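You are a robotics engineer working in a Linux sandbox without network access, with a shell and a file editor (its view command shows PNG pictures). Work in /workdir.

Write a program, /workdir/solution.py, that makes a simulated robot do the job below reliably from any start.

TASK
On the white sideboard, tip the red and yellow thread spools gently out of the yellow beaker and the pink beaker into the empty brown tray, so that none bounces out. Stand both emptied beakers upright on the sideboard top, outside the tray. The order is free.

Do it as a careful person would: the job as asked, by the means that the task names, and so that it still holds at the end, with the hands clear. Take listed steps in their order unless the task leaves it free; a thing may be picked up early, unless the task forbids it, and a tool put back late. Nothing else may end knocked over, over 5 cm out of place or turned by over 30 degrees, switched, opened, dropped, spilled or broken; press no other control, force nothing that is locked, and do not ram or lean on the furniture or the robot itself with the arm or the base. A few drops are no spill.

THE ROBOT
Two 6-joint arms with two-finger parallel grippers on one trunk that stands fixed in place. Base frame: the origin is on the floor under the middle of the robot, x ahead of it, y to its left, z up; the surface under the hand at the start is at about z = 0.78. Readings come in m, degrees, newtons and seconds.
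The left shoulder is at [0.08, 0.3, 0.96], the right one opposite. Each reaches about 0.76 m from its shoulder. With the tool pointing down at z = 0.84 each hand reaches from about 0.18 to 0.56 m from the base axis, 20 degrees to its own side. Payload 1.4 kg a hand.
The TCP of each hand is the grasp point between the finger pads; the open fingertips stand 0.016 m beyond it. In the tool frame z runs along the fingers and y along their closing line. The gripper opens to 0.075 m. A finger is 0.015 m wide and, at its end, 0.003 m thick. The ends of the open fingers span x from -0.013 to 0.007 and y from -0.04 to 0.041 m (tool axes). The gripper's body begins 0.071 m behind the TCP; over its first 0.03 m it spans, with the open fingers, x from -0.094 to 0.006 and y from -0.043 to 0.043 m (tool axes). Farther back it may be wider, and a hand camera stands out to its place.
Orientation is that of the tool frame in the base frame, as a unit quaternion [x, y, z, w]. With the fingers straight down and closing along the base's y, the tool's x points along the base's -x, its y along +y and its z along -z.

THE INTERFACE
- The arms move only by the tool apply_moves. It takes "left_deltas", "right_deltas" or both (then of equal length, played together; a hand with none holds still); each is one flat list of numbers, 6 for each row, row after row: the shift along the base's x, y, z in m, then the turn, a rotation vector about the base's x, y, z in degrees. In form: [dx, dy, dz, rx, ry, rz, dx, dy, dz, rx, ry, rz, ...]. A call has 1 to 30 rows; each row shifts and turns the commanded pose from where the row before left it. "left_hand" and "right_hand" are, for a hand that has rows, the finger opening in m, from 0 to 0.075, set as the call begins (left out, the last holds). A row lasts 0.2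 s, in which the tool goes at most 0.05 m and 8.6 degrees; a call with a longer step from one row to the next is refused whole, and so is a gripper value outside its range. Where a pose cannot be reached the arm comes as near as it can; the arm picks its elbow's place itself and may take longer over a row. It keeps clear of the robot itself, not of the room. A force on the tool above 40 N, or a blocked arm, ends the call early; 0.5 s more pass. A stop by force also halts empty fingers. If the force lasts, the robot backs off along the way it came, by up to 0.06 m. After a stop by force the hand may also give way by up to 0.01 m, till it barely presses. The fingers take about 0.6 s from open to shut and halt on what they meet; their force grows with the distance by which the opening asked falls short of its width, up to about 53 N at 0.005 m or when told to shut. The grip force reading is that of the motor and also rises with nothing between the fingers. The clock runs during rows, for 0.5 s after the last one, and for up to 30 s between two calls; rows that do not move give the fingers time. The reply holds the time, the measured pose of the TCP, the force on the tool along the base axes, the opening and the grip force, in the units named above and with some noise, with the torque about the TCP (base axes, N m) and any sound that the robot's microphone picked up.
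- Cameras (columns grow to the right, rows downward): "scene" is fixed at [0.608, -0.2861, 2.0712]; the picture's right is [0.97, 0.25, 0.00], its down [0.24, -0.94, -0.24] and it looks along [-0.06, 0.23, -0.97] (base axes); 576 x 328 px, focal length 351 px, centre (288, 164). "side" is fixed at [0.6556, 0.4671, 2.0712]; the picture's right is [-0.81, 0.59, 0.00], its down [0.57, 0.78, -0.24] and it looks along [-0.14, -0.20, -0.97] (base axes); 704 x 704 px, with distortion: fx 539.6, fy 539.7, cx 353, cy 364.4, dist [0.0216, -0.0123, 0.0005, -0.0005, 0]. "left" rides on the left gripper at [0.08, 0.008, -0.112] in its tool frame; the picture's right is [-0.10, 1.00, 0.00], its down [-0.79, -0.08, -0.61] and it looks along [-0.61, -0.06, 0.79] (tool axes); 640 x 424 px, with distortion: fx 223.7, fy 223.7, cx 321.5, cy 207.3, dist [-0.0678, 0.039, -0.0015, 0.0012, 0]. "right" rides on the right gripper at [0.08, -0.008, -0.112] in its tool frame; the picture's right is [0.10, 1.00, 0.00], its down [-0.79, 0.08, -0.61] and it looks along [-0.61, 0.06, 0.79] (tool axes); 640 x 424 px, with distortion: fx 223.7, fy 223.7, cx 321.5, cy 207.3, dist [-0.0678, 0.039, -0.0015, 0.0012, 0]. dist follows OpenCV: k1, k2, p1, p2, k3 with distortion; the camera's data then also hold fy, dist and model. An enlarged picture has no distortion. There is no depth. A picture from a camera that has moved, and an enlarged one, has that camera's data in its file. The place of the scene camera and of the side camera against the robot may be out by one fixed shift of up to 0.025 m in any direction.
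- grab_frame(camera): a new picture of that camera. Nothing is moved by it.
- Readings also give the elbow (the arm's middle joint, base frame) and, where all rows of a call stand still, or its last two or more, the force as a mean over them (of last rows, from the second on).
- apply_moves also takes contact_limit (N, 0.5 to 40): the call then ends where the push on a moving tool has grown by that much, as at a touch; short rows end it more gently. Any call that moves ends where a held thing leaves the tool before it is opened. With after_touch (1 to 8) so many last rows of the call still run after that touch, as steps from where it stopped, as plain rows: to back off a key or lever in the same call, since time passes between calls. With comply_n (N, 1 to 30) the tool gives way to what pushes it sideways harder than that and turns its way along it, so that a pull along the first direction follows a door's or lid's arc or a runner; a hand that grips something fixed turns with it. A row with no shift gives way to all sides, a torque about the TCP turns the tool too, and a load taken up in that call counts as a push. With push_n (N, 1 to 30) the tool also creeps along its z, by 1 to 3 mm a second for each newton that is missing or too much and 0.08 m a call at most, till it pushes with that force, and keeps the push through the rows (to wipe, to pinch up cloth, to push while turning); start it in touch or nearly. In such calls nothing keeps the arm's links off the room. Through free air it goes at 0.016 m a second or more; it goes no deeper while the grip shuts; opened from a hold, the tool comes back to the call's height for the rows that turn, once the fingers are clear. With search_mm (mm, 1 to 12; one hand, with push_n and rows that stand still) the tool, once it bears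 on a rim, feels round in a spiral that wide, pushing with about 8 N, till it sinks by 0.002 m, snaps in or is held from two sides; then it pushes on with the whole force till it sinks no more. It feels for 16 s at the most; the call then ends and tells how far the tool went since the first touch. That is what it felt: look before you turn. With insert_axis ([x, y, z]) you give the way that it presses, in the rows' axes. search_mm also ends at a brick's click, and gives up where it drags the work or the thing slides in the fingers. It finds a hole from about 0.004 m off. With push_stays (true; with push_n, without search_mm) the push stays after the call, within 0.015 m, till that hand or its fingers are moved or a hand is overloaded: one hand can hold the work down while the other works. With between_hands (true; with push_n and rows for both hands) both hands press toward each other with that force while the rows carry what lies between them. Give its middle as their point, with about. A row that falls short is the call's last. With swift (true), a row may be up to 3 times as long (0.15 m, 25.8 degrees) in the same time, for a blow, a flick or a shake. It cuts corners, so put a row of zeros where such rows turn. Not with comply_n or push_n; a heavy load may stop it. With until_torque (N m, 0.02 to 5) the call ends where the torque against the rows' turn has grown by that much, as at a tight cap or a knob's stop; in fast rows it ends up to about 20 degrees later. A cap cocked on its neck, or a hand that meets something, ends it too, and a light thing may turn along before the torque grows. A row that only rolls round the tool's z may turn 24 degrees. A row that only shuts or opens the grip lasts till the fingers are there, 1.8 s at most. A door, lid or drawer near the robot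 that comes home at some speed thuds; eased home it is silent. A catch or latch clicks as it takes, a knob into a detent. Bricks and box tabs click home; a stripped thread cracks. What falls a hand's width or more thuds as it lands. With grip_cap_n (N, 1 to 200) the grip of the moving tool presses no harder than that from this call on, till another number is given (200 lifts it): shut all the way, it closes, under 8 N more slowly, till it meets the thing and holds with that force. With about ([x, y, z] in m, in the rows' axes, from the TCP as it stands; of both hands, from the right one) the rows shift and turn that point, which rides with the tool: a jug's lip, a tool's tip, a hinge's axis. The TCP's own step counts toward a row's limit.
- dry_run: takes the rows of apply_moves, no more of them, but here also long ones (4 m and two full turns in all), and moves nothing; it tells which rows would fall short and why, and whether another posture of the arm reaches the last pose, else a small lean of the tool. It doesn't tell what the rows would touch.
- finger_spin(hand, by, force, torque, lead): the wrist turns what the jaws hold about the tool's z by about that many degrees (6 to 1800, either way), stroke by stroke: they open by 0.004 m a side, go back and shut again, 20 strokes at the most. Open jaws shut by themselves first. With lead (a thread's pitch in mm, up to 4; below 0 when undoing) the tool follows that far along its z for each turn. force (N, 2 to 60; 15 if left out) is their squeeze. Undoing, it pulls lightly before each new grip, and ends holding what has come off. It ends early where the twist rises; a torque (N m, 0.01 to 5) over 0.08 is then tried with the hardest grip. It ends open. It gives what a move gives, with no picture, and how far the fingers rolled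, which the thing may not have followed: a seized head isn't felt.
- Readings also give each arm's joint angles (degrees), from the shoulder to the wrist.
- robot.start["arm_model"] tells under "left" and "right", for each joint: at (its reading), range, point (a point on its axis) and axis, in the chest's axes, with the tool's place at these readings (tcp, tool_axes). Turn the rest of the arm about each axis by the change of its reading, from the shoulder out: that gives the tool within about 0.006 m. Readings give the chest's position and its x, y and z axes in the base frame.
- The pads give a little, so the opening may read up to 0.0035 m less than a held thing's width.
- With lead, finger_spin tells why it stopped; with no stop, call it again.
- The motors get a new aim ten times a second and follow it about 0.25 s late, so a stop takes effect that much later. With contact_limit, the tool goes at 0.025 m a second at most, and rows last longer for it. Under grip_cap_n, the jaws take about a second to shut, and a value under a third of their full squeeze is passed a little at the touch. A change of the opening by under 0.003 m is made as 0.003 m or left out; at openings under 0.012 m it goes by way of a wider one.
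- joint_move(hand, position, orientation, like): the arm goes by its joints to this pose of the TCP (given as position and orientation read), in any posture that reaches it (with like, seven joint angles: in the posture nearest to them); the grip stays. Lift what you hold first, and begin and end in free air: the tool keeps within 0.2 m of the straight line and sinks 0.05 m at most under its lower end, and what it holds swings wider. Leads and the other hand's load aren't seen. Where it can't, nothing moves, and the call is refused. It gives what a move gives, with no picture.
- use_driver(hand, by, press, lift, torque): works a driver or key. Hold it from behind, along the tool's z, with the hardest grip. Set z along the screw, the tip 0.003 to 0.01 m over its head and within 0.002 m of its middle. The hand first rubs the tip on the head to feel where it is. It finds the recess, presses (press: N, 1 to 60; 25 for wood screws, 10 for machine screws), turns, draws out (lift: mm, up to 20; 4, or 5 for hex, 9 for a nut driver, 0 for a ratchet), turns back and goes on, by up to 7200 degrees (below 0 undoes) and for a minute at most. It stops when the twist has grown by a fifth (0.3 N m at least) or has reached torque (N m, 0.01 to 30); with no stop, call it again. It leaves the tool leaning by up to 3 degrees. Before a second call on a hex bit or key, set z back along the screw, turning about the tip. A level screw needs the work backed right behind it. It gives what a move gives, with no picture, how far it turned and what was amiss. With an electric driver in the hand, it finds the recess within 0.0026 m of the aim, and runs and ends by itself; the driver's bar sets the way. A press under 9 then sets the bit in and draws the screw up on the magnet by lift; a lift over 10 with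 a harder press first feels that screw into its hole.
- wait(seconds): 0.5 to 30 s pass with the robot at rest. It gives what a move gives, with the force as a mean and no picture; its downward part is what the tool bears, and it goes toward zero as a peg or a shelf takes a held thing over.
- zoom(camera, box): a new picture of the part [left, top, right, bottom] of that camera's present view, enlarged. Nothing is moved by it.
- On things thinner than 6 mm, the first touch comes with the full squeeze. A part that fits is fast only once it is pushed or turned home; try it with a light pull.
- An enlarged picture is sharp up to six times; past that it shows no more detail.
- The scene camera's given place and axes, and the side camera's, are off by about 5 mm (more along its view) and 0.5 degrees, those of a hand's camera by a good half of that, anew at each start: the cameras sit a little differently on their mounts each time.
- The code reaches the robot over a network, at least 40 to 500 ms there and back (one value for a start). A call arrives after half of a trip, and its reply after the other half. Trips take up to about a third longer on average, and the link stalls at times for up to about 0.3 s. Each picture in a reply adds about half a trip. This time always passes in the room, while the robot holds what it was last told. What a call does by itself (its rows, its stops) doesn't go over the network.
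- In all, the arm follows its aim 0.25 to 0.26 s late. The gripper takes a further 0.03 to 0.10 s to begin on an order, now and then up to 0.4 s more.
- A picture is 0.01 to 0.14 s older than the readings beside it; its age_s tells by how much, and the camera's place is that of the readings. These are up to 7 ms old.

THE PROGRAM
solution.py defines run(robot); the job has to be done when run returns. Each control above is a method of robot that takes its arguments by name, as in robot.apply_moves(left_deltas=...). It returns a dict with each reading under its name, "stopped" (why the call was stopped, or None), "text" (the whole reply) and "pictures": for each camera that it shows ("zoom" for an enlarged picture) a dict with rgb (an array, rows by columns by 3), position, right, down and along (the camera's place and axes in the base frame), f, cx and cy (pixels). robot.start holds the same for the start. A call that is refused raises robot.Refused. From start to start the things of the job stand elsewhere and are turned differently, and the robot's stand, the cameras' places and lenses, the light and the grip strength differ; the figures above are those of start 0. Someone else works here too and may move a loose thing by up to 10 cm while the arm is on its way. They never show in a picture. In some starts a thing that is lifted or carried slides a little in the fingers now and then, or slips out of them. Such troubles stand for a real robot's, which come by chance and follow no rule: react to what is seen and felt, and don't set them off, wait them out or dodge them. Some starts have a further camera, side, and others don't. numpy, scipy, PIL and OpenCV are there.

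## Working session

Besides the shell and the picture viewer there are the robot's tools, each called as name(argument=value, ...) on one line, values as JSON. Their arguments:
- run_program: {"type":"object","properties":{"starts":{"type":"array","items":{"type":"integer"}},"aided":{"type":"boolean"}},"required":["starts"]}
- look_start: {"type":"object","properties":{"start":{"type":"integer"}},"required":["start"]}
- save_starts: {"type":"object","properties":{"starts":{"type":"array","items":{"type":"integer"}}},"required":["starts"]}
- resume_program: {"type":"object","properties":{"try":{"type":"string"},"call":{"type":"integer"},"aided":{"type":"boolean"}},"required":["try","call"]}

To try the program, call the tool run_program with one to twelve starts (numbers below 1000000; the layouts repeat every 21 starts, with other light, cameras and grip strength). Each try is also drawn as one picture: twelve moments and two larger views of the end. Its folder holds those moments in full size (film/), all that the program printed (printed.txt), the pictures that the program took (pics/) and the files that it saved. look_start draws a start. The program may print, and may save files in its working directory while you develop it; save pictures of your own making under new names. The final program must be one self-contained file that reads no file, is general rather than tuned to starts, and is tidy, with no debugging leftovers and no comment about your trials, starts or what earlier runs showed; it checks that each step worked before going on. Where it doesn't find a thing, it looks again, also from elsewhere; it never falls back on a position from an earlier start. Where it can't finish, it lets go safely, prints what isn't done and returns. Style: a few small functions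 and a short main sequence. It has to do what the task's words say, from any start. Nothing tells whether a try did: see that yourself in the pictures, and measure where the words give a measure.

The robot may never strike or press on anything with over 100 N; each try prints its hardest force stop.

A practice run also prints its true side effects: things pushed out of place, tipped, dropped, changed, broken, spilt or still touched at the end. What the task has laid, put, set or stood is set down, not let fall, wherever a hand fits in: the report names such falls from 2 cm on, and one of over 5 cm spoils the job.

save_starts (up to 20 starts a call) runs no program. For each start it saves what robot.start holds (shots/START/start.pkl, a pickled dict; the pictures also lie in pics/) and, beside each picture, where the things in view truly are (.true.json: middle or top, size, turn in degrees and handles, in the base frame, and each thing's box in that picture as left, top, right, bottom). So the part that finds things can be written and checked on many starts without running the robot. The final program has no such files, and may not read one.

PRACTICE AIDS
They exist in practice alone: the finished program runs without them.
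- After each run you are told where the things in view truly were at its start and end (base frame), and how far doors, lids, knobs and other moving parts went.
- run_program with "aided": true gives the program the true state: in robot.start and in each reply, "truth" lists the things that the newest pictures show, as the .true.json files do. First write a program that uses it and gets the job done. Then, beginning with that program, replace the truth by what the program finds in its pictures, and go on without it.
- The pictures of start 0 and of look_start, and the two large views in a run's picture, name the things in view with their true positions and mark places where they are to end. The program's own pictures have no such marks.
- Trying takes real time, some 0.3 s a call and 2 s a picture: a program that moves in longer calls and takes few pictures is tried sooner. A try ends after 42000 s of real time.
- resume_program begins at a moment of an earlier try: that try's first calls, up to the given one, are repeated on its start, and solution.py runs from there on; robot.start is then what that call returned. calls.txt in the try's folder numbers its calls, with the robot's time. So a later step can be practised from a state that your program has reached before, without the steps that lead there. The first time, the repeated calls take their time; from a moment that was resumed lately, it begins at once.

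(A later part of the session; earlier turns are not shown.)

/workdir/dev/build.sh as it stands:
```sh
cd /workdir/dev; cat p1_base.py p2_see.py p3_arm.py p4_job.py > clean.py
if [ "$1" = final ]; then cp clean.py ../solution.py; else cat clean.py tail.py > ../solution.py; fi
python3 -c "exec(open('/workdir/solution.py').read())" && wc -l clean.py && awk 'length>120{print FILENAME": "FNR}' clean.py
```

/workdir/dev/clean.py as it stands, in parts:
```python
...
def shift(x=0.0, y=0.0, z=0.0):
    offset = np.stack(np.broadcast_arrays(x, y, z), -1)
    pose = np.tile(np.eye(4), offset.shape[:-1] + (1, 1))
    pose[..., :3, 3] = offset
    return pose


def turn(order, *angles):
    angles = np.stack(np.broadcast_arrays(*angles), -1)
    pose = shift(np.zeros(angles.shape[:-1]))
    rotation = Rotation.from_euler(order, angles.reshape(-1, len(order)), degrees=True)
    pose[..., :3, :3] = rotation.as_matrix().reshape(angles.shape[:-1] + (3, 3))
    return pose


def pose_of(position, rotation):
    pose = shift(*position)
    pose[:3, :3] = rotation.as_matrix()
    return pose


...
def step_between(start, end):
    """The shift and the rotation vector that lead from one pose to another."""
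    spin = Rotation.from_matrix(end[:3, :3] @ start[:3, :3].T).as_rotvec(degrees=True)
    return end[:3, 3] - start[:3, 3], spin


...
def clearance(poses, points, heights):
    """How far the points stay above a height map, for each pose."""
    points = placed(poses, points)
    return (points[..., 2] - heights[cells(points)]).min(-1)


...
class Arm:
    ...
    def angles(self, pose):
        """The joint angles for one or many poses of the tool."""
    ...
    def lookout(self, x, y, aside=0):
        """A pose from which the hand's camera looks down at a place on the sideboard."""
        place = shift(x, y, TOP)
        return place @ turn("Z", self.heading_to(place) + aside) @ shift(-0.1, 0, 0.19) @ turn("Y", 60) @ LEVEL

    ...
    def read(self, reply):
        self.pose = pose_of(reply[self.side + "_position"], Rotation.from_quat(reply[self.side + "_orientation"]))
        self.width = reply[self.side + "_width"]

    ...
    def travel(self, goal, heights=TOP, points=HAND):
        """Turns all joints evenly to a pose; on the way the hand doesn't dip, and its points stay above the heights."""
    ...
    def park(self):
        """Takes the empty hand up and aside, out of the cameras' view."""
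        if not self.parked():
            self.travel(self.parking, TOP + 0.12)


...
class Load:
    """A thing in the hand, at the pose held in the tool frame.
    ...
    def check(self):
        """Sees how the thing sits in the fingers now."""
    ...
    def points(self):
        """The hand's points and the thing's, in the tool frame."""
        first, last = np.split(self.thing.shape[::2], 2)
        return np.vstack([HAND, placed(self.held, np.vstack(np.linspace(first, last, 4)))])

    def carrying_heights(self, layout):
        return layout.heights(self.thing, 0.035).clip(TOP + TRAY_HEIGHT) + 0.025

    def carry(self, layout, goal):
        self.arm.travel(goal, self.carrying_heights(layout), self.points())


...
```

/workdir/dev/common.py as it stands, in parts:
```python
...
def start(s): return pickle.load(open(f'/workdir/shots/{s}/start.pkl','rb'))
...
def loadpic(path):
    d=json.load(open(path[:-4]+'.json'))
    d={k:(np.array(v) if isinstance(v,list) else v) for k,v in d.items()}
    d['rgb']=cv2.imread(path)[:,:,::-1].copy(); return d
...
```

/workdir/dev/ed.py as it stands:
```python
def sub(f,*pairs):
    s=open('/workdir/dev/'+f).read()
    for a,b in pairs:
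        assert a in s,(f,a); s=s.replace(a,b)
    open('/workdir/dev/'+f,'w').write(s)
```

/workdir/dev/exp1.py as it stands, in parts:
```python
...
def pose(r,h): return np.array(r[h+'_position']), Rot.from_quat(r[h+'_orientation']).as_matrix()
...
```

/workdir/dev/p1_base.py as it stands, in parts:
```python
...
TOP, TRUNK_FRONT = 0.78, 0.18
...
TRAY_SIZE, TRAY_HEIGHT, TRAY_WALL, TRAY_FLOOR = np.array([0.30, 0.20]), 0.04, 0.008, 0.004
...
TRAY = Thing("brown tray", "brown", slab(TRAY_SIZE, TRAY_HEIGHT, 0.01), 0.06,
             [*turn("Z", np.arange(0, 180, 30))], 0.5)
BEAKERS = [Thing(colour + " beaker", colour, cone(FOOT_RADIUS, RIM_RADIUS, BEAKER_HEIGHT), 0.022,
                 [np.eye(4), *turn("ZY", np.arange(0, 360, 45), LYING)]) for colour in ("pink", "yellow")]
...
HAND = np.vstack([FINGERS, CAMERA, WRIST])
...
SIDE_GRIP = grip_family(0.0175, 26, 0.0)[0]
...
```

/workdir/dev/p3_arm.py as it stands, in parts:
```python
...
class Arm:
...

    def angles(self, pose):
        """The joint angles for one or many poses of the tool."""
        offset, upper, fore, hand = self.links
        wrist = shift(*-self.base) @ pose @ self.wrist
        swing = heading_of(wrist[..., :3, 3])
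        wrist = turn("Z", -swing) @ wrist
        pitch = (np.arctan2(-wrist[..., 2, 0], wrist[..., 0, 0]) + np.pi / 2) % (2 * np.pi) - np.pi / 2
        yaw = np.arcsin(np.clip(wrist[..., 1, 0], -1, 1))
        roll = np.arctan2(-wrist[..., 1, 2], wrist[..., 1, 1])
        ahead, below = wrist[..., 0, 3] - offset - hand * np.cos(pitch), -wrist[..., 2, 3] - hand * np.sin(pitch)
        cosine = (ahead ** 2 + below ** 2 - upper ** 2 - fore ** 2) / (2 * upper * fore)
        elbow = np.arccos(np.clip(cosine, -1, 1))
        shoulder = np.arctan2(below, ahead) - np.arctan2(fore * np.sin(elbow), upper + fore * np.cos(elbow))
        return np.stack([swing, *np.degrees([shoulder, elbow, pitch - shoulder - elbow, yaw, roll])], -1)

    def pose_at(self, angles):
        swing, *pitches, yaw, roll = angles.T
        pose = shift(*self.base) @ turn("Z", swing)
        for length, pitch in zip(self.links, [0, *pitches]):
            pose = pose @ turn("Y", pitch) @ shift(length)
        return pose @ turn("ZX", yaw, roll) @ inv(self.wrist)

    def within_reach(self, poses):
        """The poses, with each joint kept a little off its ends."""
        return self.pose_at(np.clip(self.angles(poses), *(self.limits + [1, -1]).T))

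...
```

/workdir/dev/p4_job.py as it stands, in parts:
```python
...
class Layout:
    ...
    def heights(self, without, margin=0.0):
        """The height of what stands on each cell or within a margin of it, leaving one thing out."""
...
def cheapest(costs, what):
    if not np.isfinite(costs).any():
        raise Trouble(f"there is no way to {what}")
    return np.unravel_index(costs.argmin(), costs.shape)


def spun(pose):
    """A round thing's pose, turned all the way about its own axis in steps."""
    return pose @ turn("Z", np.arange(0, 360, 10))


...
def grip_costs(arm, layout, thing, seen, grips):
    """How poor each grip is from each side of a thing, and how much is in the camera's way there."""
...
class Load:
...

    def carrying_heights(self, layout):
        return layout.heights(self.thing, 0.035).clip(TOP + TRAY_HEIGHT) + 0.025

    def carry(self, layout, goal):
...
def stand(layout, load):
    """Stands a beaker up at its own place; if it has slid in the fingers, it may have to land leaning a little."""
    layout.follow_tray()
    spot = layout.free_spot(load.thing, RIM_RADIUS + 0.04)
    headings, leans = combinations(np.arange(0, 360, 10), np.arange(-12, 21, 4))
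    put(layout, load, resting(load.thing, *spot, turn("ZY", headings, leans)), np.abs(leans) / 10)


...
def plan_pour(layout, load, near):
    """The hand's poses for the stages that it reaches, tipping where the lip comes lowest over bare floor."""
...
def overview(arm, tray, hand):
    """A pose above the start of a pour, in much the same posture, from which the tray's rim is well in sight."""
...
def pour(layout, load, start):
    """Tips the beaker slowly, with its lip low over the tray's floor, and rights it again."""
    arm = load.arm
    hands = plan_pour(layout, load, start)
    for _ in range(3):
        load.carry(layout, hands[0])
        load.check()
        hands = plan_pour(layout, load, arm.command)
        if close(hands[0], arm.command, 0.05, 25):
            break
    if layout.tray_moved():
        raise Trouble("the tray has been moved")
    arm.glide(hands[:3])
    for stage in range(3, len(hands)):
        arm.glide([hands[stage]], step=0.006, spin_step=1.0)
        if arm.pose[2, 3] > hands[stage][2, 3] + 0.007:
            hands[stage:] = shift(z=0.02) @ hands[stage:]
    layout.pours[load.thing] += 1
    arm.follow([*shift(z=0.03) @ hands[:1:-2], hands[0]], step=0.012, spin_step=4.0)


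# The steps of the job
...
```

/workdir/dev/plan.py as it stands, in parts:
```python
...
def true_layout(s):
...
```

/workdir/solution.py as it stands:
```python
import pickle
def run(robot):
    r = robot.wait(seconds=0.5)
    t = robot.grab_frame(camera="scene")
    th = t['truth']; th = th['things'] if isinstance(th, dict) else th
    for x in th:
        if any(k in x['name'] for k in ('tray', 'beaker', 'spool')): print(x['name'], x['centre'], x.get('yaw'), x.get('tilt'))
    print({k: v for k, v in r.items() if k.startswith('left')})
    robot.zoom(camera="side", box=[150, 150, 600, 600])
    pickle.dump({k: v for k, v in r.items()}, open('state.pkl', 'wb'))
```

resume_program(try="024_start60", call=23, aided=true)

```text
start 60: the program ran to its end; ended at 63 s after 3 calls; force stops 0; side effects: beaker tipped; beaker is still touched; picture: runs/027_start60/film.png
truly, at the start (base frame, m): plastic beaker middle [0.52, -0.25, 0.823], turned 0.0 degrees; catch-all tray middle [0.537, -0.012, 0.8], turned -86.0 degrees; thread spool middle [0.52, -0.25, 0.809], turned 0.0 degrees; sideboard top top [0.652, 0.045, 0.78], turned -90.0 degrees; plastic beaker middle [0.52, 0.25, 0.823], turned 0.0 degrees; thread spool middle [0.52, 0.25, 0.809], turned 0.0 degrees; toothbrush middle [0.451, 0.41, 0.787], turned -30.0 degrees; hand sanitiser bottle middle [0.41, -0.495, 0.83], turned -60.0 degrees; hand wipes pack middle [0.505, 0.52, 0.85], turned -15.0 degrees; baby wipes pack middle [0.505, 0.52, 0.807], turned 160.0 degrees; baby oil bottle middle [0.6, -0.47, 0.868], turned 0.0 degrees; sticky notes pack middle [0.582, -0.049, 0.795], turned 4.0 degrees; cotton pads pack middle [0.695, 0.462, 0.825], turned -5.0 degrees; carved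 money toad middle [0.735, 0.35, 0.845], turned 0.0 degrees; ballpoint pen middle [0.45, 0.637, 0.784], turned 5.0 degrees; tape roll middle [0.71, 0.15, 0.792], turned 0.0 degrees
truly, at the end (base frame, m): plastic beaker middle [0.52, -0.25, 0.823], turned 0.0 degrees; catch-all tray middle [0.518, 0.034, 0.8], turned -91.0 degrees; thread spool middle [0.52, -0.25, 0.809], turned 0.0 degrees; sideboard top top [0.652, 0.045, 0.78], turned -90.0 degrees; plastic beaker middle [0.504, 0.136, 0.838], turned -34.0 degrees; sticky notes pack middle [0.559, -0.007, 0.795], turned -1.0 degrees; tape roll middle [0.71, 0.15, 0.792], turned 0.0 degrees; plasters box middle [0.8, 0.08, 0.795], turned -90.0 degrees; toothbrush middle [0.451, 0.41, 0.787], turned -30.0 degrees; carved money toad middle [0.735, 0.35, 0.845], turned 0.0 degrees; hand sanitiser bottle middle [0.41, -0.495, 0.83], turned -60.0 degrees; tissues pack middle [0.835, 0.23, 0.805], turned 0.0 degrees; cotton pads pack middle [0.695, 0.462, 0.825], turned -5.0 degrees; hand wipes pack middle [0.505, 0.52, 0.85], turned -15.0 degrees; baby wipes pack middle [0.505, 0.52, 0.807], turned 160.0 degrees; aloe gel jar cap middle [0.85, -0.15, 0.835], turned 0.0 degrees
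plastic beaker [0.52, -0.25, 0.823] 0.0 0
catch-all tray [0.518, 0.034, 0.8] -91.0 0
thread spool [0.52, -0.25, 0.809] 0.0 0
plastic beaker [0.504, 0.136, 0.838] -34.0 53
{'left_position': [0.5071, 0.1055, 0.8621], 'left_orientation': [0.447, 0.874, 0.188, 0.024], 'left_force': [1.3, -0.7, -1.4], 'left_mean force': [0.52, 0.31, -0.4], 'left_moment': [-0.27, -0.25, 0.04], 'left_width': 0.0653, 'left_gripper_force': 11.4, 'left_joint angles': [32.6, 71.5, 0.0, 22.8, 84.9, 111.9, -21.8], 'left_elbow': [0.2882, 0.154, 1.0441]}
```

resume_program(try="024_start60", call=24, aided=true)

```text
start 60: the program ran to its end; ended at 67 s after 3 calls; force stops 0; side effects: beaker tipped; catchall was pushed out of place; beaker is still touched; picture: runs/028_start60/film.png
truly, at the start (base frame, m): plastic beaker middle [0.52, -0.25, 0.823], turned 0.0 degrees; catch-all tray middle [0.537, -0.012, 0.8], turned -86.0 degrees; thread spool middle [0.52, -0.25, 0.809], turned 0.0 degrees; sideboard top top [0.652, 0.045, 0.78], turned -90.0 degrees; plastic beaker middle [0.52, 0.25, 0.823], turned 0.0 degrees; thread spool middle [0.52, 0.25, 0.809], turned 0.0 degrees; toothbrush middle [0.451, 0.41, 0.787], turned -30.0 degrees; hand sanitiser bottle middle [0.41, -0.495, 0.83], turned -60.0 degrees; hand wipes pack middle [0.505, 0.52, 0.85], turned -15.0 degrees; baby wipes pack middle [0.505, 0.52, 0.807], turned 160.0 degrees; baby oil bottle middle [0.6, -0.47, 0.868], turned 0.0 degrees; sticky notes pack middle [0.582, -0.049, 0.795], turned 4.0 degrees; cotton pads pack middle [0.695, 0.462, 0.825], turned -5.0 degrees; carved money toad middle [0.735, 0.35, 0.845], turned 0.0 degrees; ballpoint pen middle [0.45, 0.637, 0.784], turned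 5.0 degrees; tape roll middle [0.71, 0.15, 0.792], turned 0.0 degrees
truly, at the end (base frame, m): plastic beaker middle [0.52, -0.25, 0.823], turned 0.0 degrees; catch-all tray middle [0.524, 0.054, 0.8], turned -97.0 degrees; thread spool middle [0.52, -0.25, 0.809], turned 0.0 degrees; sideboard top top [0.652, 0.045, 0.78], turned -90.0 degrees; plastic beaker middle [0.603, 0.135, 0.875], turned -94.0 degrees; sticky notes pack middle [0.56, 0.009, 0.795], turned -7.0 degrees; tape roll middle [0.71, 0.15, 0.792], turned 0.0 degrees; plasters box middle [0.8, 0.08, 0.795], turned -90.0 degrees; carved money toad middle [0.735, 0.35, 0.845], turned 0.0 degrees; tissues pack middle [0.835, 0.23, 0.805], turned 0.0 degrees; toothbrush middle [0.451, 0.41, 0.787], turned -30.0 degrees; hand sanitiser bottle middle [0.41, -0.495, 0.83], turned -60.0 degrees; cotton pads pack middle [0.695, 0.462, 0.825], turned -5.0 degrees; aloe gel jar cap middle [0.85, -0.15, 0.835], turned 0.0 degrees; aloe gel jar middle [0.85, -0.15, 0.809], turned 0.0 degrees; hand wipes pack middle [0.505, 0.52, 0.85], turned -15.0 degrees
plastic beaker [0.52, -0.25, 0.823] 0.0 0
catch-all tray [0.524, 0.054, 0.8] -97.0 0
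thread spool [0.52, -0.25, 0.809] 0.0 0
plastic beaker [0.603, 0.135, 0.875] -94.0 77
{'left_position': [0.5776, 0.1054, 0.8888], 'left_orientation': [0.81, 0.488, 0.314, -0.079], 'left_force': [-2.5, 3.2, -1.6], 'left_mean force': [-2.48, 2.31, -1.11], 'left_moment': [-0.13, 0.08, 0.0], 'left_width': 0.0656, 'left_gripper_force': 13.8, 'left_joint angles': [34.8, 67.2, 0.0, 35.4, 69.8, 127.1, -85.6], 'left_elbow': [0.276, 0.1499, 1.062]}
```

```bash
cd /workdir/dev && cat common.py; cat plan.py; sed -n 1,40p replay.py; ls /workdir/shots | head -30; cat /workdir/runs/024_start60/pics/029_zoom.json
```

```text
import pickle, json, glob, cv2, numpy as np
from scipy.spatial.transform import Rotation as Rot
def start(s): return pickle.load(open(f'/workdir/shots/{s}/start.pkl','rb'))
def truth(s):
    th={}
    for f in glob.glob(f'/workdir/shots/{s}/pics/*.true.json'):
        for t in json.load(open(f))['things']:
            th[(t['name'],tuple(t.get('centre',t.get('top'))))]=t
    return list(th.values())
def loadpic(path):
    d=json.load(open(path[:-4]+'.json'))
    d={k:(np.array(v) if isinstance(v,list) else v) for k,v in d.items()}
    d['rgb']=cv2.imread(path)[:,:,::-1].copy(); return d
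def proj(pic,P):
    P=np.asarray(P,float); d=P-pic['position']
    x=d@pic['right']; y=d@pic['down']; z=d@pic['along']; x=x/z; y=y/z
    if 'dist' in pic:
        k1,k2,p1,p2,k3=pic['dist']; r=x*x+y*y; g=1+k1*r+k2*r*r+k3*r**3
        x,y=x*g+2*p1*x*y+p2*(r+2*x*x), y*g+p1*(r+2*y*y)+2*p2*x*y
    return np.stack([pic['cx']+pic['f']*x,pic['cy']+pic.get('fy',pic['f'])*y],-1)
def circle(c,r,n=60):
    a=np.linspace(0,2*np.pi,n); return np.array(c)+r*np.stack([np.cos(a),np.sin(a),0*a],1)
def rect(c,L,W,yaw,z,n=20):
    a=np.radians(yaw); e=np.array([np.cos(a),np.sin(a),0]); f=np.array([-np.sin(a),np.cos(a),0]); c=np.array([c[0],c[1],z])
    k=[c+e*L/2*i+f*W/2*j for i,j in ((1,1),(1,-1),(-1,-1),(-1,1),(1,1))]
    return np.vstack([np.linspace(k[i],k[i+1],n) for i in range(4)])
def draw(im,pic,P,col=(0,255,0),sc=1):
    ok=(P-pic['position'])@pic['along']>0.02
    uv=proj(pic,P)
    for i in range(len(P)-1):
        if ok[i] and ok[i+1] and np.abs(uv[i:i+2]).max()<3000:
            cv2.line(im,tuple(np.round(uv[i]*sc*16).astype(int)),tuple(np.round(uv[i+1]*sc*16).astype(int)),col,1,cv2.LINE_AA,4)
def bright(im,g=0.7): return (255*(im/255.)**g).astype(np.uint8)
def tile(ims,cols,out,W=None):
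    if W: ims=[cv2.resize(i,(W,int(i.shape[0]*W/i.shape[1])),interpolation=cv2.INTER_AREA) for i in ims]
    ims=[i if i.ndim==3 else np.dstack([i]*3) for i in ims]
    W=max(i.shape[1] for i in ims); ims=list(ims)
    while len(ims)%cols: ims.append(np.zeros((1,W,3),np.uint8))
    rows=[]
    for i in range(0,len(ims),cols):
        r=ims[i:i+cols]; H=max(x.shape[0] for x in r)
        rows.append(np.hstack([cv2.copyMakeBorder(x,0,H-x.shape[0],0,W-x.shape[1],0) for x in r]))
    cv2.imwrite(out,np.vstack(rows)[:,:,::-1])
def overlay(pic,s):
    im=bright(pic['rgb']).copy()
    for t in truth(s):
        if t['name']=='plastic beaker':
            c=t['centre']; draw(im,pic,circle([c[0],c[1],0.865],0.034)); draw(im,pic,circle([c[0],c[1],0.78],0.024))
        if 'tray' in t['name']:
            draw(im,pic,rect(t['centre'],0.3,0.2,t['yaw'],0.82))
        if t['name']=='sideboard top':
            draw(im,pic,rect(t['top'],*t['size'],t['yaw'],0.78,60),(0,255,255))
    return im
def log(run): return pickle.load(open(glob.glob(f'/workdir/runs/{run}/log.pkl')[0],'rb'))
# offline planning on the true layouts
import sys
from common import *
import time
src=''.join(open('/workdir/dev/'+f).read() for f in ('p1_base.py','p2_see.py','p3_arm.py','p4_job.py'))
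for a in sys.argv[1:]:
    if '=>' in a: x,y=a.split('=>'); assert x in src; src=src.replace(x,y)
exec(src)
class R0: pass
def true_layout(s):
    r=R0(); r.start=start(s); arms=[Arm(r,x) for x in ('left','right')]; lay=Layout(r,arms); T=truth(s)
    t=[t for t in T if 'tray' in t['name']][0]; lay.poses[TRAY]=resting(TRAY,*t['centre'][:2],turn('Z',t['yaw']))
    lay.filled=np.zeros(WORK_AREA.shape,bool)
    for t in T:
        if 'beaker' in t['name']:
            b=BEAKERS[0 if t['centre'][1]>0 else 1]; lay.poses[b]=shift(*t['centre']); lay.homes[b]=np.array(t['centre'][:2])
        if 'notes' in t['name']: lay.filled|=footprint(placed(shift(*t['centre'])@turn('Z',t['yaw']),slab(np.array(t['size'][:2]),0,0.002)))
    return arms,lay
if __name__=='__main__':
    allc=[]
    for s in range(21):
        arms,lay=true_layout(s); out=[]
        for arm,b in zip(arms,BEAKERS):
            if b not in lay.poses: out.append('missing'); continue
            c=grip_costs(arm,lay,b,lay.poses[b],SIDE_GRIP[None]); i=cheapest(c,'')[0]
            arm.command=shift(z=.08)@spun(lay.poses[b])[i]@SIDE_GRIP
            load=Load(arm,b,inv(SIDE_GRIP),np.eye(4)); h=plan_pour(lay,load,arm.lookout(*lay.poses[b][:2,3])); bb=h@load.held
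            low=placed(bb,b.shape[32:])[...,2].min(-1)-TOP; allc.append(low[4:7].mean())
            out.append(f"h{heading_of(bb[5,:3,2]):4.0f} lip{(low[3:]*1000).round().astype(int)} sl{arm.slack(h).min():.0f} ln{lane_costs(lay,b,placed(bb[5],np.array([[0,0,.0425]]))[:,:2]-bb[5,:2,2]*0.017,heading_of(bb[5:6,:3,2]))[0,0]*1000:.0f}")
            lay.poses[SPOOLS[0]]=resting(SPOOLS[0],*(bb[6,:2,3]+bb[6,:2,2]*0.08),turn('Y',90))
        if '-q' not in sys.argv: print(s,*out,sep=' | ')
    print('mean lip',np.mean(allc).round(4),'max',np.max(allc).round(4))
# offline: replays the scene-camera surveys of logged runs
import sys; args=sys.argv[1:]; sys.argv=['x']+[a for a in args if '=>' in a]
exec(open('plan.py').read().split("if __name__")[0])
from multiprocessing import Pool
class Feed:
    def __init__(s,st): s.start=st; s.q=[]
    def zoom(s,**k): return {'pictures':{'zoom':s.q.pop(0)}}
def one(d):
    name=d.split('/')[-1]; L=log(name); out=Counter(); notes=[]
    firsts=[i for i,e in enumerate(L[:-1]) if e['cam']=='scene' and e['tag']=='fixed_views/all_views' and L[i+1]['tag'].startswith('tray_in')]
    if not firsts: return out,notes
    s=int(name.split('start')[1]); st=dict(start(s)) if s<40 else {'pictures':{'scene':L[firsts[0]]['pic']}}
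    r=Feed(st); lay=Layout(r,[])
    for i in firsts:
        r.q=[L[i]['pic'],L[i+1]['pic']]; v=View(r,'scene'); lay.poses={}; lay.note_changes(v); lay.note_things(v)
        was=len(lay.arrived)
        for sp in filter(lay.in_tray,SPOOLS): lay.arrived.add(sp); lay.earlier_looks=lay.looks
        T=L[i]['truth'] or []; tr=[t for t in T if 'tray' in t['name']]
        if not tr or TRAY not in lay.poses: continue
        off=lay.poses[TRAY][:2,3]-tr[0]['centre'][:2]; bs=[t['centre'] for t in T if 'beaker' in t['name']]
        loose=[t for t in T if 'spool' in t['name'] and min([norm(np.subtract(t['centre'],b)) for b in bs],default=1)>0.05 and t['centre'][2]>0.7]
        found=[lay.poses[p][:2,3]-off for p in SPOOLS if p in lay.poses]
        if len(lay.arrived)>len(loose): notes.append(f'EARLY {name}:{i+1}')
        for t in loose if len(found)+was<len(loose) else []:
            ok=any(norm(f-t['centre'][:2])<0.03 for f in found); out['hit' if ok else 'miss']+=1
            if not ok: notes.append(f"miss {name}:{i+1} tilt {t['tilt']} z {t['centre'][2]}")
        for f in found:
            if not any(norm(f-t['centre'][:2])<0.03 for t in loose): out['false']+=1; notes.append(f'false {name}:{i+1}')
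        out['beakers',sum(b in lay.poses for b in BEAKERS)-len([b for b in bs if b[2]>.7])]+=1
    return out,notes
if __name__=='__main__':
    ds=[d for d in sorted(glob.glob('/workdir/runs/0*_start*')) if int(d.split('/')[-1][:3])>=8 and glob.glob(d+'/log.pkl')]
    ds=[d for d in ds if any(a in d for a in args)] or ds; tot=Counter()
    for o,n in Pool(4).imap(one,ds):
        tot+=o
        if n: print(*n,sep='; ')
    print(tot)
0
1
10
11
12
13
14
15
16
17
18
19
2
20
21
22
23
24
25
26
27
28
29
3
30
31
32
33
34
35
{"position": [0.4792, -0.0634, 1.0157], "right": [-0.9717, 0.231, -0.0508], "down": [0.1819, 0.8674, 0.463], "along": [0.151, 0.4407, -0.8849], "f": 216.2, "cx": 322.1, "cy": 205.6, "age_s": 0.014}
```

save_starts(starts=[60])

```text
shots/60: start.pkl, pics/000_scene.true.json, pics/000_right.true.json, pics/000_left.true.json, pics/000_side.true.json
```

```bash
cd /workdir/dev && cat > dbg60.py <<'E'
import sys; sys.argv=['x']+sys.argv[1:]
exec(open('plan.py').read().split("if __name__")[0])
class Feed:
    def __init__(s,st): s.start=st; s.q=[]
    def zoom(s,**k): return {'pictures':{'zoom':s.q.pop(0)}}
arms,lay=true_layout(60); arm=arms[0]; arm.robot=Feed(start(60)); P='/workdir/runs/024_start60/pics/'
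load=Load(arm,BEAKERS[0],inv(SIDE_GRIP),np.eye(4)); poses=[]
for n in ('026','029','033'):
    arm.robot.q=[loadpic(P+n+'_zoom.png')]; load.check(); d=SIDE_GRIP@load.held; b=arm.pose@load.held; poses.append((arm.pose,load.held))
    print(n,'held',(d[:3,3]*1000).round(),np.degrees(np.arcsin(d[:2,2])).round(),'centre',b[:3,3].round(3),'tilt',np.degrees(np.arccos(b[2,2])).round(), arm.angles(arm.pose).round())
print(arm.limits.round())
arm.command,load.held=poses[1]
def follow(ps,*a,**k):
    for p in map(arm.within_reach,ps): print(p[:3,3].round(3),arm.angles(p).round(),(clearance(p,load.points(),load.carrying_heights(lay))*1000).round())
arm.follow=follow; load.carry(lay,poses[2][0])
E
python3 dbg60.py
```

```text
026 held [-2.  1. -3.] [ 7. -1.] centre [0.516 0.252 0.897] tilt 5.0 [ -8. -80. 119. -15.   6.  -5.]
029 held [ 19.   5. -11.] [-23.  -5.] centre [ 0.493 -0.029  0.866] tilt 51.0 [ -28.  -32.   27.   90.   -9. -110.]
033 held [ 19.   4. -13.] [-26.  -5.] centre [0.601 0.132 0.876] tilt 76.0 [-35. -23.  22.  83.  37.  86.]
[[-173.  148.]
 [-178.   28.]
 [  10.  161.]
 [ -74.  102.]
 [ -88.   88.]
 [-118.  118.]]
[ 0.5   -0.007  0.902] [ -28.  -25.   11.  101.   -9. -110.] -17.0
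[ 0.493 -0.003  0.87 ] [ -28.  -22.   11.  101.   -8. -105.] -50.0
[ 0.493 -0.002  0.892] [ -28.  -24.   11.  101.   -7. -100.] -29.0
[0.487 0.002 0.87 ] [-28. -22.  11. 101.  -6. -96.] -52.0
[0.484 0.005 0.87 ] [-28. -22.  11. 101.  -4. -91.] -52.0
[0.482 0.009 0.871] [-29. -22.  11. 101.  -3. -86.] -52.0
[0.48  0.012 0.872] [-29. -22.  11. 101.  -2. -81.] -52.0
[0.478 0.016 0.872] [-29. -23.  11. 101.  -1. -76.] -52.0
[0.477 0.02  0.873] [-29. -23.  11. 101.   0. -71.] -52.0
[0.475 0.025 0.873] [-29. -23.  11. 101.   1. -66.] -52.0
[0.474 0.03  0.873] [-29. -23.  11. 101.   2. -61.] -52.0
[0.473 0.035 0.874] [-30. -23.  11. 101.   4. -56.] -52.0
[0.473 0.04  0.874] [-30. -23.  11. 101.   5. -51.] -52.0
[0.472 0.045 0.874] [-30. -23.  11. 101.   6. -46.] -52.0
[0.472 0.05  0.874] [-30. -23.  11. 101.   7. -42.] -52.0
[0.473 0.056 0.874] [-30. -23.  11. 101.   8. -37.] -52.0
[0.473 0.061 0.873] [-31. -23.  11. 101.   9. -32.] -52.0
[0.474 0.066 0.873] [-31. -23.  11. 101.  10. -27.] -52.0
[0.475 0.072 0.873] [-31. -23.  11. 101.  12. -22.] -52.0
[0.477 0.077 0.873] [-31. -23.  11. 101.  13. -17.] -51.0
[0.479 0.083 0.872] [-31. -22.  11. 101.  14. -12.] -51.0
[0.481 0.088 0.871] [-31. -22.  11. 101.  15.  -7.] -51.0
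[0.483 0.093 0.87 ] [-32. -22.  11. 101.  16.  -2.] -51.0
[0.485 0.098 0.869] [-32. -21.  11. 101.  17.   3.] -51.0
[0.488 0.102 0.868] [-32. -21.  11. 101.  19.   7.] -51.0
[0.491 0.107 0.867] [-32. -20.  11. 101.  20.  12.] -50.0
[0.494 0.111 0.865] [-32. -20.  11. 101.  21.  17.] -50.0
[0.497 0.114 0.864] [-32. -19.  11. 101.  22.  22.] -50.0
[0.5   0.118 0.862] [-33. -19.  11. 101.  23.  27.] -50.0
[0.504 0.121 0.86 ] [-33. -18.  11. 101.  24.  32.] -50.0
[0.507 0.124 0.858] [-33. -17.  11. 101.  25.  37.] -50.0
[0.511 0.126 0.856] [-33. -17.  11. 101.  27.  42.] -50.0
[0.515 0.128 0.854] [-33. -16.  11. 101.  28.  47.] -49.0
[0.521 0.128 0.869] [-33. -18.  11. 101.  29.  52.] -34.0
[0.524 0.129 0.86 ] [-34. -16.  11. 101.  30.  56.] -40.0
[0.532 0.127 0.884] [-34. -19.  11. 101.  31.  61.] -15.0
[0.561 0.111 0.904] [-34. -23.  14.  91.  32.  66.] 4.0
[0.565 0.11  0.902] [-34. -23.  16.  89.  34.  71.] 4.0
[0.57  0.109 0.9  ] [-34. -23.  18.  87.  35.  76.] 4.0
[0.574 0.108 0.898] [-34. -23.  19.  86.  36.  81.] 4.0
[0.578 0.106 0.896] [-35. -23.  20.  85.  37.  86.] 4.0
[0.578 0.106 0.889] [-35. -23.  22.  83.  37.  86.] -3.0
```

```bash
cd /workdir/dev && cat ed.py && python3 plan.py -q && python3 - <<'E'
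from ed import sub
sub('p3_arm.py',
('''    def angles(self, pose):
        """The joint angles for one or many poses of the tool."""''',
'''    def angles(self, pose, least_bend=0.0):
        """The joint angles for one or many poses of the tool; the arm points toward those that are too far."""'''),
('elbow = np.arccos(np.clip(cosine, -1, 1))','elbow = np.arccos(np.clip(cosine, -1, np.cos(np.radians(least_bend))))'),
('''        return self.pose_at(np.clip(self.angles(poses), *(self.limits + [1, -1]).T))''',
'''        lowest, highest = (self.limits + [1, -1]).T
        return self.pose_at(np.clip(self.angles(poses, least_bend=lowest[2]), lowest, highest))'''))
E
python3 dbg60.py | tail -43 | awk 'NR%4==1'; for m in 0.035 0.045 0.055; do python3 plan.py -q "clip(TOP + TRAY_HEIGHT) + 0.025=>clip(TOP + TRAY_HEIGHT) + $m"; done;  python3 plan.py -q "clip(TOP + TRAY_HEIGHT) + 0.025=>clip(TOP + TRAY_HEIGHT) + 0.045" "[80, 88=>[70, 85"
```

```text
def sub(f,*pairs):
    s=open('/workdir/dev/'+f).read()
    for a,b in pairs:
        assert a in s,(f,a); s=s.replace(a,b)
    open('/workdir/dev/'+f,'w').write(s)
mean lip 0.0443 max 0.0681
 [-118.  118.]]
[ 0.493 -0.001  0.924] [-28. -28.  11. 101.  -6. -96.] 3.0
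[0.484 0.013 0.926] [-29. -29.  11. 101.  -1. -76.] 1.0
[0.479 0.031 0.927] [-30. -30.  11. 101.   4. -56.] 0.0
[0.479 0.052 0.927] [-30. -30.  11. 101.   8. -37.] 0.0
[0.483 0.074 0.926] [-31. -29.  11. 101.  13. -17.] -0.0
[0.493 0.093 0.923] [-32. -28.  11. 100.  17.   3.] 0.0
[0.512 0.105 0.918] [-32. -26.  11.  98.  22.  22.] 1.0
[0.534 0.111 0.913] [-33. -24.  11.  96.  27.  42.] 3.0
[0.556 0.111 0.906] [-34. -22.  12.  92.  31.  61.] 4.0
[0.574 0.108 0.898] [-34. -23.  19.  86.  36.  81.] 4.0
mean lip 0.0442 max 0.0681
mean lip 0.0443 max 0.0681
mean lip 0.0449 max 0.0681
mean lip 0.0464 max 0.0681
```

```bash
cd /workdir/dev && python3 - <<'E'
from ed import sub
sub('p4_job.py',
('''    def carrying_heights(self, layout):
        return layout.heights(self.thing, 0.035).clip(TOP + TRAY_HEIGHT) + 0.025''',
'''    def carrying_heights(self, layout):
        """What a carry has to clear, with room for the thing to slide down in the fingers."""
        return layout.heights(self.thing, 0.035).clip(TOP + TRAY_HEIGHT) + 0.045'''),
('''    arm.follow([*shift(z=0.03) @ hands[:1:-2], hands[0]], step=0.012, spin_step=4.0)
''','''    arm.follow([*shift(z=0.03) @ hands[:1:-2], hands[0]], step=0.012, spin_step=4.0)
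    load.check()
'''))
E
cat > stress.py <<'E'
# offline: commanded paths of a whole pour, with a slide in the fingers; clearances in mm
import sys
exec(open('plan.py').read().split("if __name__")[0])
from multiprocessing import Pool
def one(job):
    s,k,seed=job; rng=np.random.default_rng(seed*100+s*2+k)
    arms,lay=true_layout(s); arm,b=arms[k],BEAKERS[k]
    if b not in lay.poses: return None
    lay.tray_moved=lambda: False
    H=lay.heights(b); rec={}; st={'tag':'','true':None,'checks':0}
    def follow(ps,step=0.025,spin_step=6.0,**k):
        for p in map(arm.within_reach,ps):
            off,sp=step_between(arm.command,p)
            for f in (0.33,0.66,1):
                q=pose_of(arm.command[:3,3]+f*off,Rotation.from_rotvec(sp*f,degrees=True)*Rotation.from_matrix(arm.command[:3,:3]))
                pts=HAND if st['true'] is None else Load(arm,b,st['true'],None).points()
                tilt=0 if st['true'] is None else np.degrees(np.arccos((q@st['true'])[2,2].clip(-1,1)))
                c=clearance(q,pts,H if st['true'] is not None else lay.heights(None))*1000
                r=rec.setdefault(st['tag'],[999,0]); r[0]=min(r[0],c); r[1]=max(r[1],tilt)
            arm.command=arm.pose=p
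    arm.follow=follow; arm.glide=lambda ps,**k: follow(ps)
    st['tag']='park'; arm.park()
    load=Load(arm,b,inv(SIDE_GRIP),np.eye(4)); load.tray_offset=shift(*rng.normal(0,0.008,3)*[1,1,0])
    start0=plan_pour(lay,load,arm.lookout(*lay.poses[b][:2,3]))[0]
    st['tag']='look'; arm.travel(overview(arm,lay.poses[TRAY],start0),TOP+0.12); arm.travel(arm.lookout(*lay.poses[b][:2,3]),TOP+0.12)
    i=cheapest(grip_costs(arm,lay,b,lay.poses[b],SIDE_GRIP[None]),'')[0]; g=spun(lay.poses[b])[i]@SIDE_GRIP
    st['tag']='near'; arm.travel(shift(z=.02)@g@shift(z=-0.09))
    arm.command=lifted=shift(z=.08)@g; arm.shut=True
    a=rng.uniform(0,1) if seed else 0
    slid=inv(SIDE_GRIP)@shift(0.019*a,0,-0.011*a)@turn('Y',-28*a); st['true']=slid
    def check(): load.held=st['true']; st['checks']+=1; st['tag']='recarry'
    load.check=check; carry=load.carry
    def glide(ps,**k): st['tag']='pour'; follow(ps)
    arm.glide=glide; st['tag']='carry'; res='ok'
    try: pour(lay,load,start0)
    except Trouble as e: res='noway'
    st['tag']='back'; load.carry(lay,lifted); arm.glide=lambda ps,**k: None; arm.lower=lambda d: None; arm.release=lambda: None
    def check2(): pass
    load.check=check2; st['tag']='put'
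    try: stand(lay,load)
    except Trouble as e: res+=' nostand'
    return s,k,round(a,2),res,{t:(round(c),round(x)) for t,(c,x) in rec.items()}
if __name__=='__main__':
    R=[r for r in Pool(4).map(one,[(s,k,seed) for s in range(21) for k in (0,1) for seed in range(4)]) if r]
    print(Counter(r[3] for r in R))
    for t in ('park','look','near','carry','recarry','pour','back','put'):
        v=np.array([r[4][t] for r in R if t in r[4]]); print(t,len(v),'clear',np.percentile(v[:,0],[0,5,25,50]).round(),'tilt',np.percentile(v[:,1],[50,95,100]).round())
    for r in R:
        if r[3]!='ok' or min(v[0] for v in r[4].values())<0: print(r)
E
time python3 stress.py
```

```text
Counter({'ok': 147, 'noway': 21})
park 168 clear [62. 62. 88. 90.] tilt [0. 0. 0.]
look 168 clear [ 98. 103. 111. 122.] tilt [0. 0. 0.]
near 168 clear [77. 80. 80. 80.] tilt [0. 0. 0.]
carry 168 clear [16. 18. 29. 38.] tilt [70. 80. 81.]
recarry 15 clear [30. 30. 39. 45.] tilt [80. 80. 81.]
pour 147 clear [ 1. 10. 10. 11.] tilt [128. 128. 128.]
back 168 clear [26. 31. 46. 47.] tilt [80. 80. 81.]
put 168 clear [70. 70. 70. 70.] tilt [10. 26. 28.]
(0, 1, 0.93, 'noway', {'park': (99, 0), 'look': (130, 0), 'near': (80, 0), 'carry': (18, 54), 'back': (28, 54), 'put': (70, 26)})
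(1, 1, 0.86, 'noway', {'park': (62, 0), 'look': (105, 0), 'near': (80, 0), 'carry': (34, 57), 'back': (43, 57), 'put': (70, 24)})
(3, 0, 0.86, 'noway', {'park': (63, 0), 'look': (124, 0), 'near': (80, 0), 'carry': (18, 56), 'back': (27, 56), 'put': (70, 24)})
(3, 1, 0.9, 'noway', {'park': (62, 0), 'look': (141, 0), 'near': (80, 0), 'carry': (17, 55), 'back': (42, 55), 'put': (70, 25)})
(7, 0, 0.9, 'noway', {'park': (104, 0), 'look': (111, 0), 'near': (80, 0), 'carry': (20, 59), 'back': (29, 59), 'put': (70, 25)})
(8, 0, 0.95, 'noway', {'park': (63, 0), 'look': (140, 0), 'near': (80, 0), 'carry': (32, 55), 'back': (46, 55), 'put': (70, 27)})
(9, 1, 0.99, 'noway', {'park': (89, 0), 'look': (103, 0), 'near': (80, 0), 'carry': (30, 52), 'back': (47, 52), 'put': (70, 28)})
(10, 0, 0.92, 'noway', {'park': (89, 0), 'look': (136, 0), 'near': (80, 0), 'carry': (23, 54), 'back': (33, 54), 'put': (70, 26)})
(11, 0, 0.87, 'noway', {'park': (95, 0), 'look': (136, 0), 'near': (80, 0), 'carry': (24, 56), 'back': (33, 56), 'put': (70, 24)})
(13, 0, 0.93, 'noway', {'park': (89, 0), 'look': (103, 0), 'near': (80, 0), 'carry': (16, 54), 'back': (26, 54), 'put': (70, 26)})
(13, 1, 0.91, 'noway', {'park': (89, 0), 'look': (141, 0), 'near': (80, 0), 'carry': (17, 55), 'back': (30, 55), 'put': (70, 25)})
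(14, 1, 0.89, 'noway', {'park': (100, 0), 'look': (157, 0), 'near': (80, 0), 'carry': (31, 55), 'back': (46, 55), 'put': (70, 25)})
(14, 1, 0.99, 'noway', {'park': (100, 0), 'look': (142, 0), 'near': (80, 0), 'carry': (29, 53), 'back': (46, 53), 'put': (70, 28)})
(15, 0, 0.99, 'noway', {'park': (99, 0), 'look': (120, 0), 'near': (80, 0), 'carry': (18, 57), 'back': (27, 57), 'put': (70, 28)})
(16, 0, 0.88, 'noway', {'park': (99, 0), 'look': (119, 0), 'near': (80, 0), 'carry': (21, 59), 'back': (30, 59), 'put': (70, 25)})
(17, 1, 0.99, 'noway', {'park': (88, 0), 'look': (139, 0), 'near': (80, 0), 'carry': (24, 53), 'back': (34, 53), 'put': (70, 28)})
(17, 1, 0.89, 'noway', {'park': (88, 0), 'look': (137, 0), 'near': (80, 0), 'carry': (27, 55), 'back': (36, 55), 'put': (70, 25)})
(18, 1, 0.92, 'noway', {'park': (88, 0), 'look': (129, 0), 'near': (80, 0), 'carry': (30, 54), 'back': (46, 54), 'put': (70, 26)})
(19, 0, 0.94, 'noway', {'park': (89, 0), 'look': (102, 0), 'near': (80, 0), 'carry': (17, 56), 'back': (27, 56), 'put': (70, 26)})
(19, 1, 0.86, 'noway', {'park': (88, 0), 'look': (153, 0), 'near': (80, 0), 'carry': (18, 56), 'back': (46, 56), 'put': (70, 24)})
(20, 1, 0.92, 'noway', {'park': (89, 0), 'look': (135, 0), 'near': (80, 0), 'carry': (16, 54), 'back': (26, 54), 'put': (70, 26)})
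real	4m37.772s
user	7m51.068s
sys	1m7.454s
```

```bash
cd /workdir && sh dev/build.sh final && cp solution.py dev/final_v2.py && md5sum solution.py && diff dev/final_v1.py solution.py
```

```text
1019 clean.py
d977c4df5b4df7d5e8dfe2047fe8b99a  solution.py
424,425c424,425
<     def angles(self, pose):
<         """The joint angles for one or many poses of the tool."""
---
>     def angles(self, pose, least_bend=0.0):
>         """The joint angles for one or many poses of the tool; the arm points toward those that are too far."""
435c435
<         elbow = np.arccos(np.clip(cosine, -1, 1))
---
>         elbow = np.arccos(np.clip(cosine, -1, np.cos(np.radians(least_bend))))
448c448,449
<         return self.pose_at(np.clip(self.angles(poses), *(self.limits + [1, -1]).T))
---
>         lowest, highest = (self.limits + [1, -1]).T
>         return self.pose_at(np.clip(self.angles(poses, least_bend=lowest[2]), lowest, highest))
780c781,782
<         return layout.heights(self.thing, 0.035).clip(TOP + TRAY_HEIGHT) + 0.025
---
>         """What a carry has to clear, with room for the thing to slide down in the fingers."""
>         return layout.heights(self.thing, 0.035).clip(TOP + TRAY_HEIGHT) + 0.045
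924a927
>     load.check()
```

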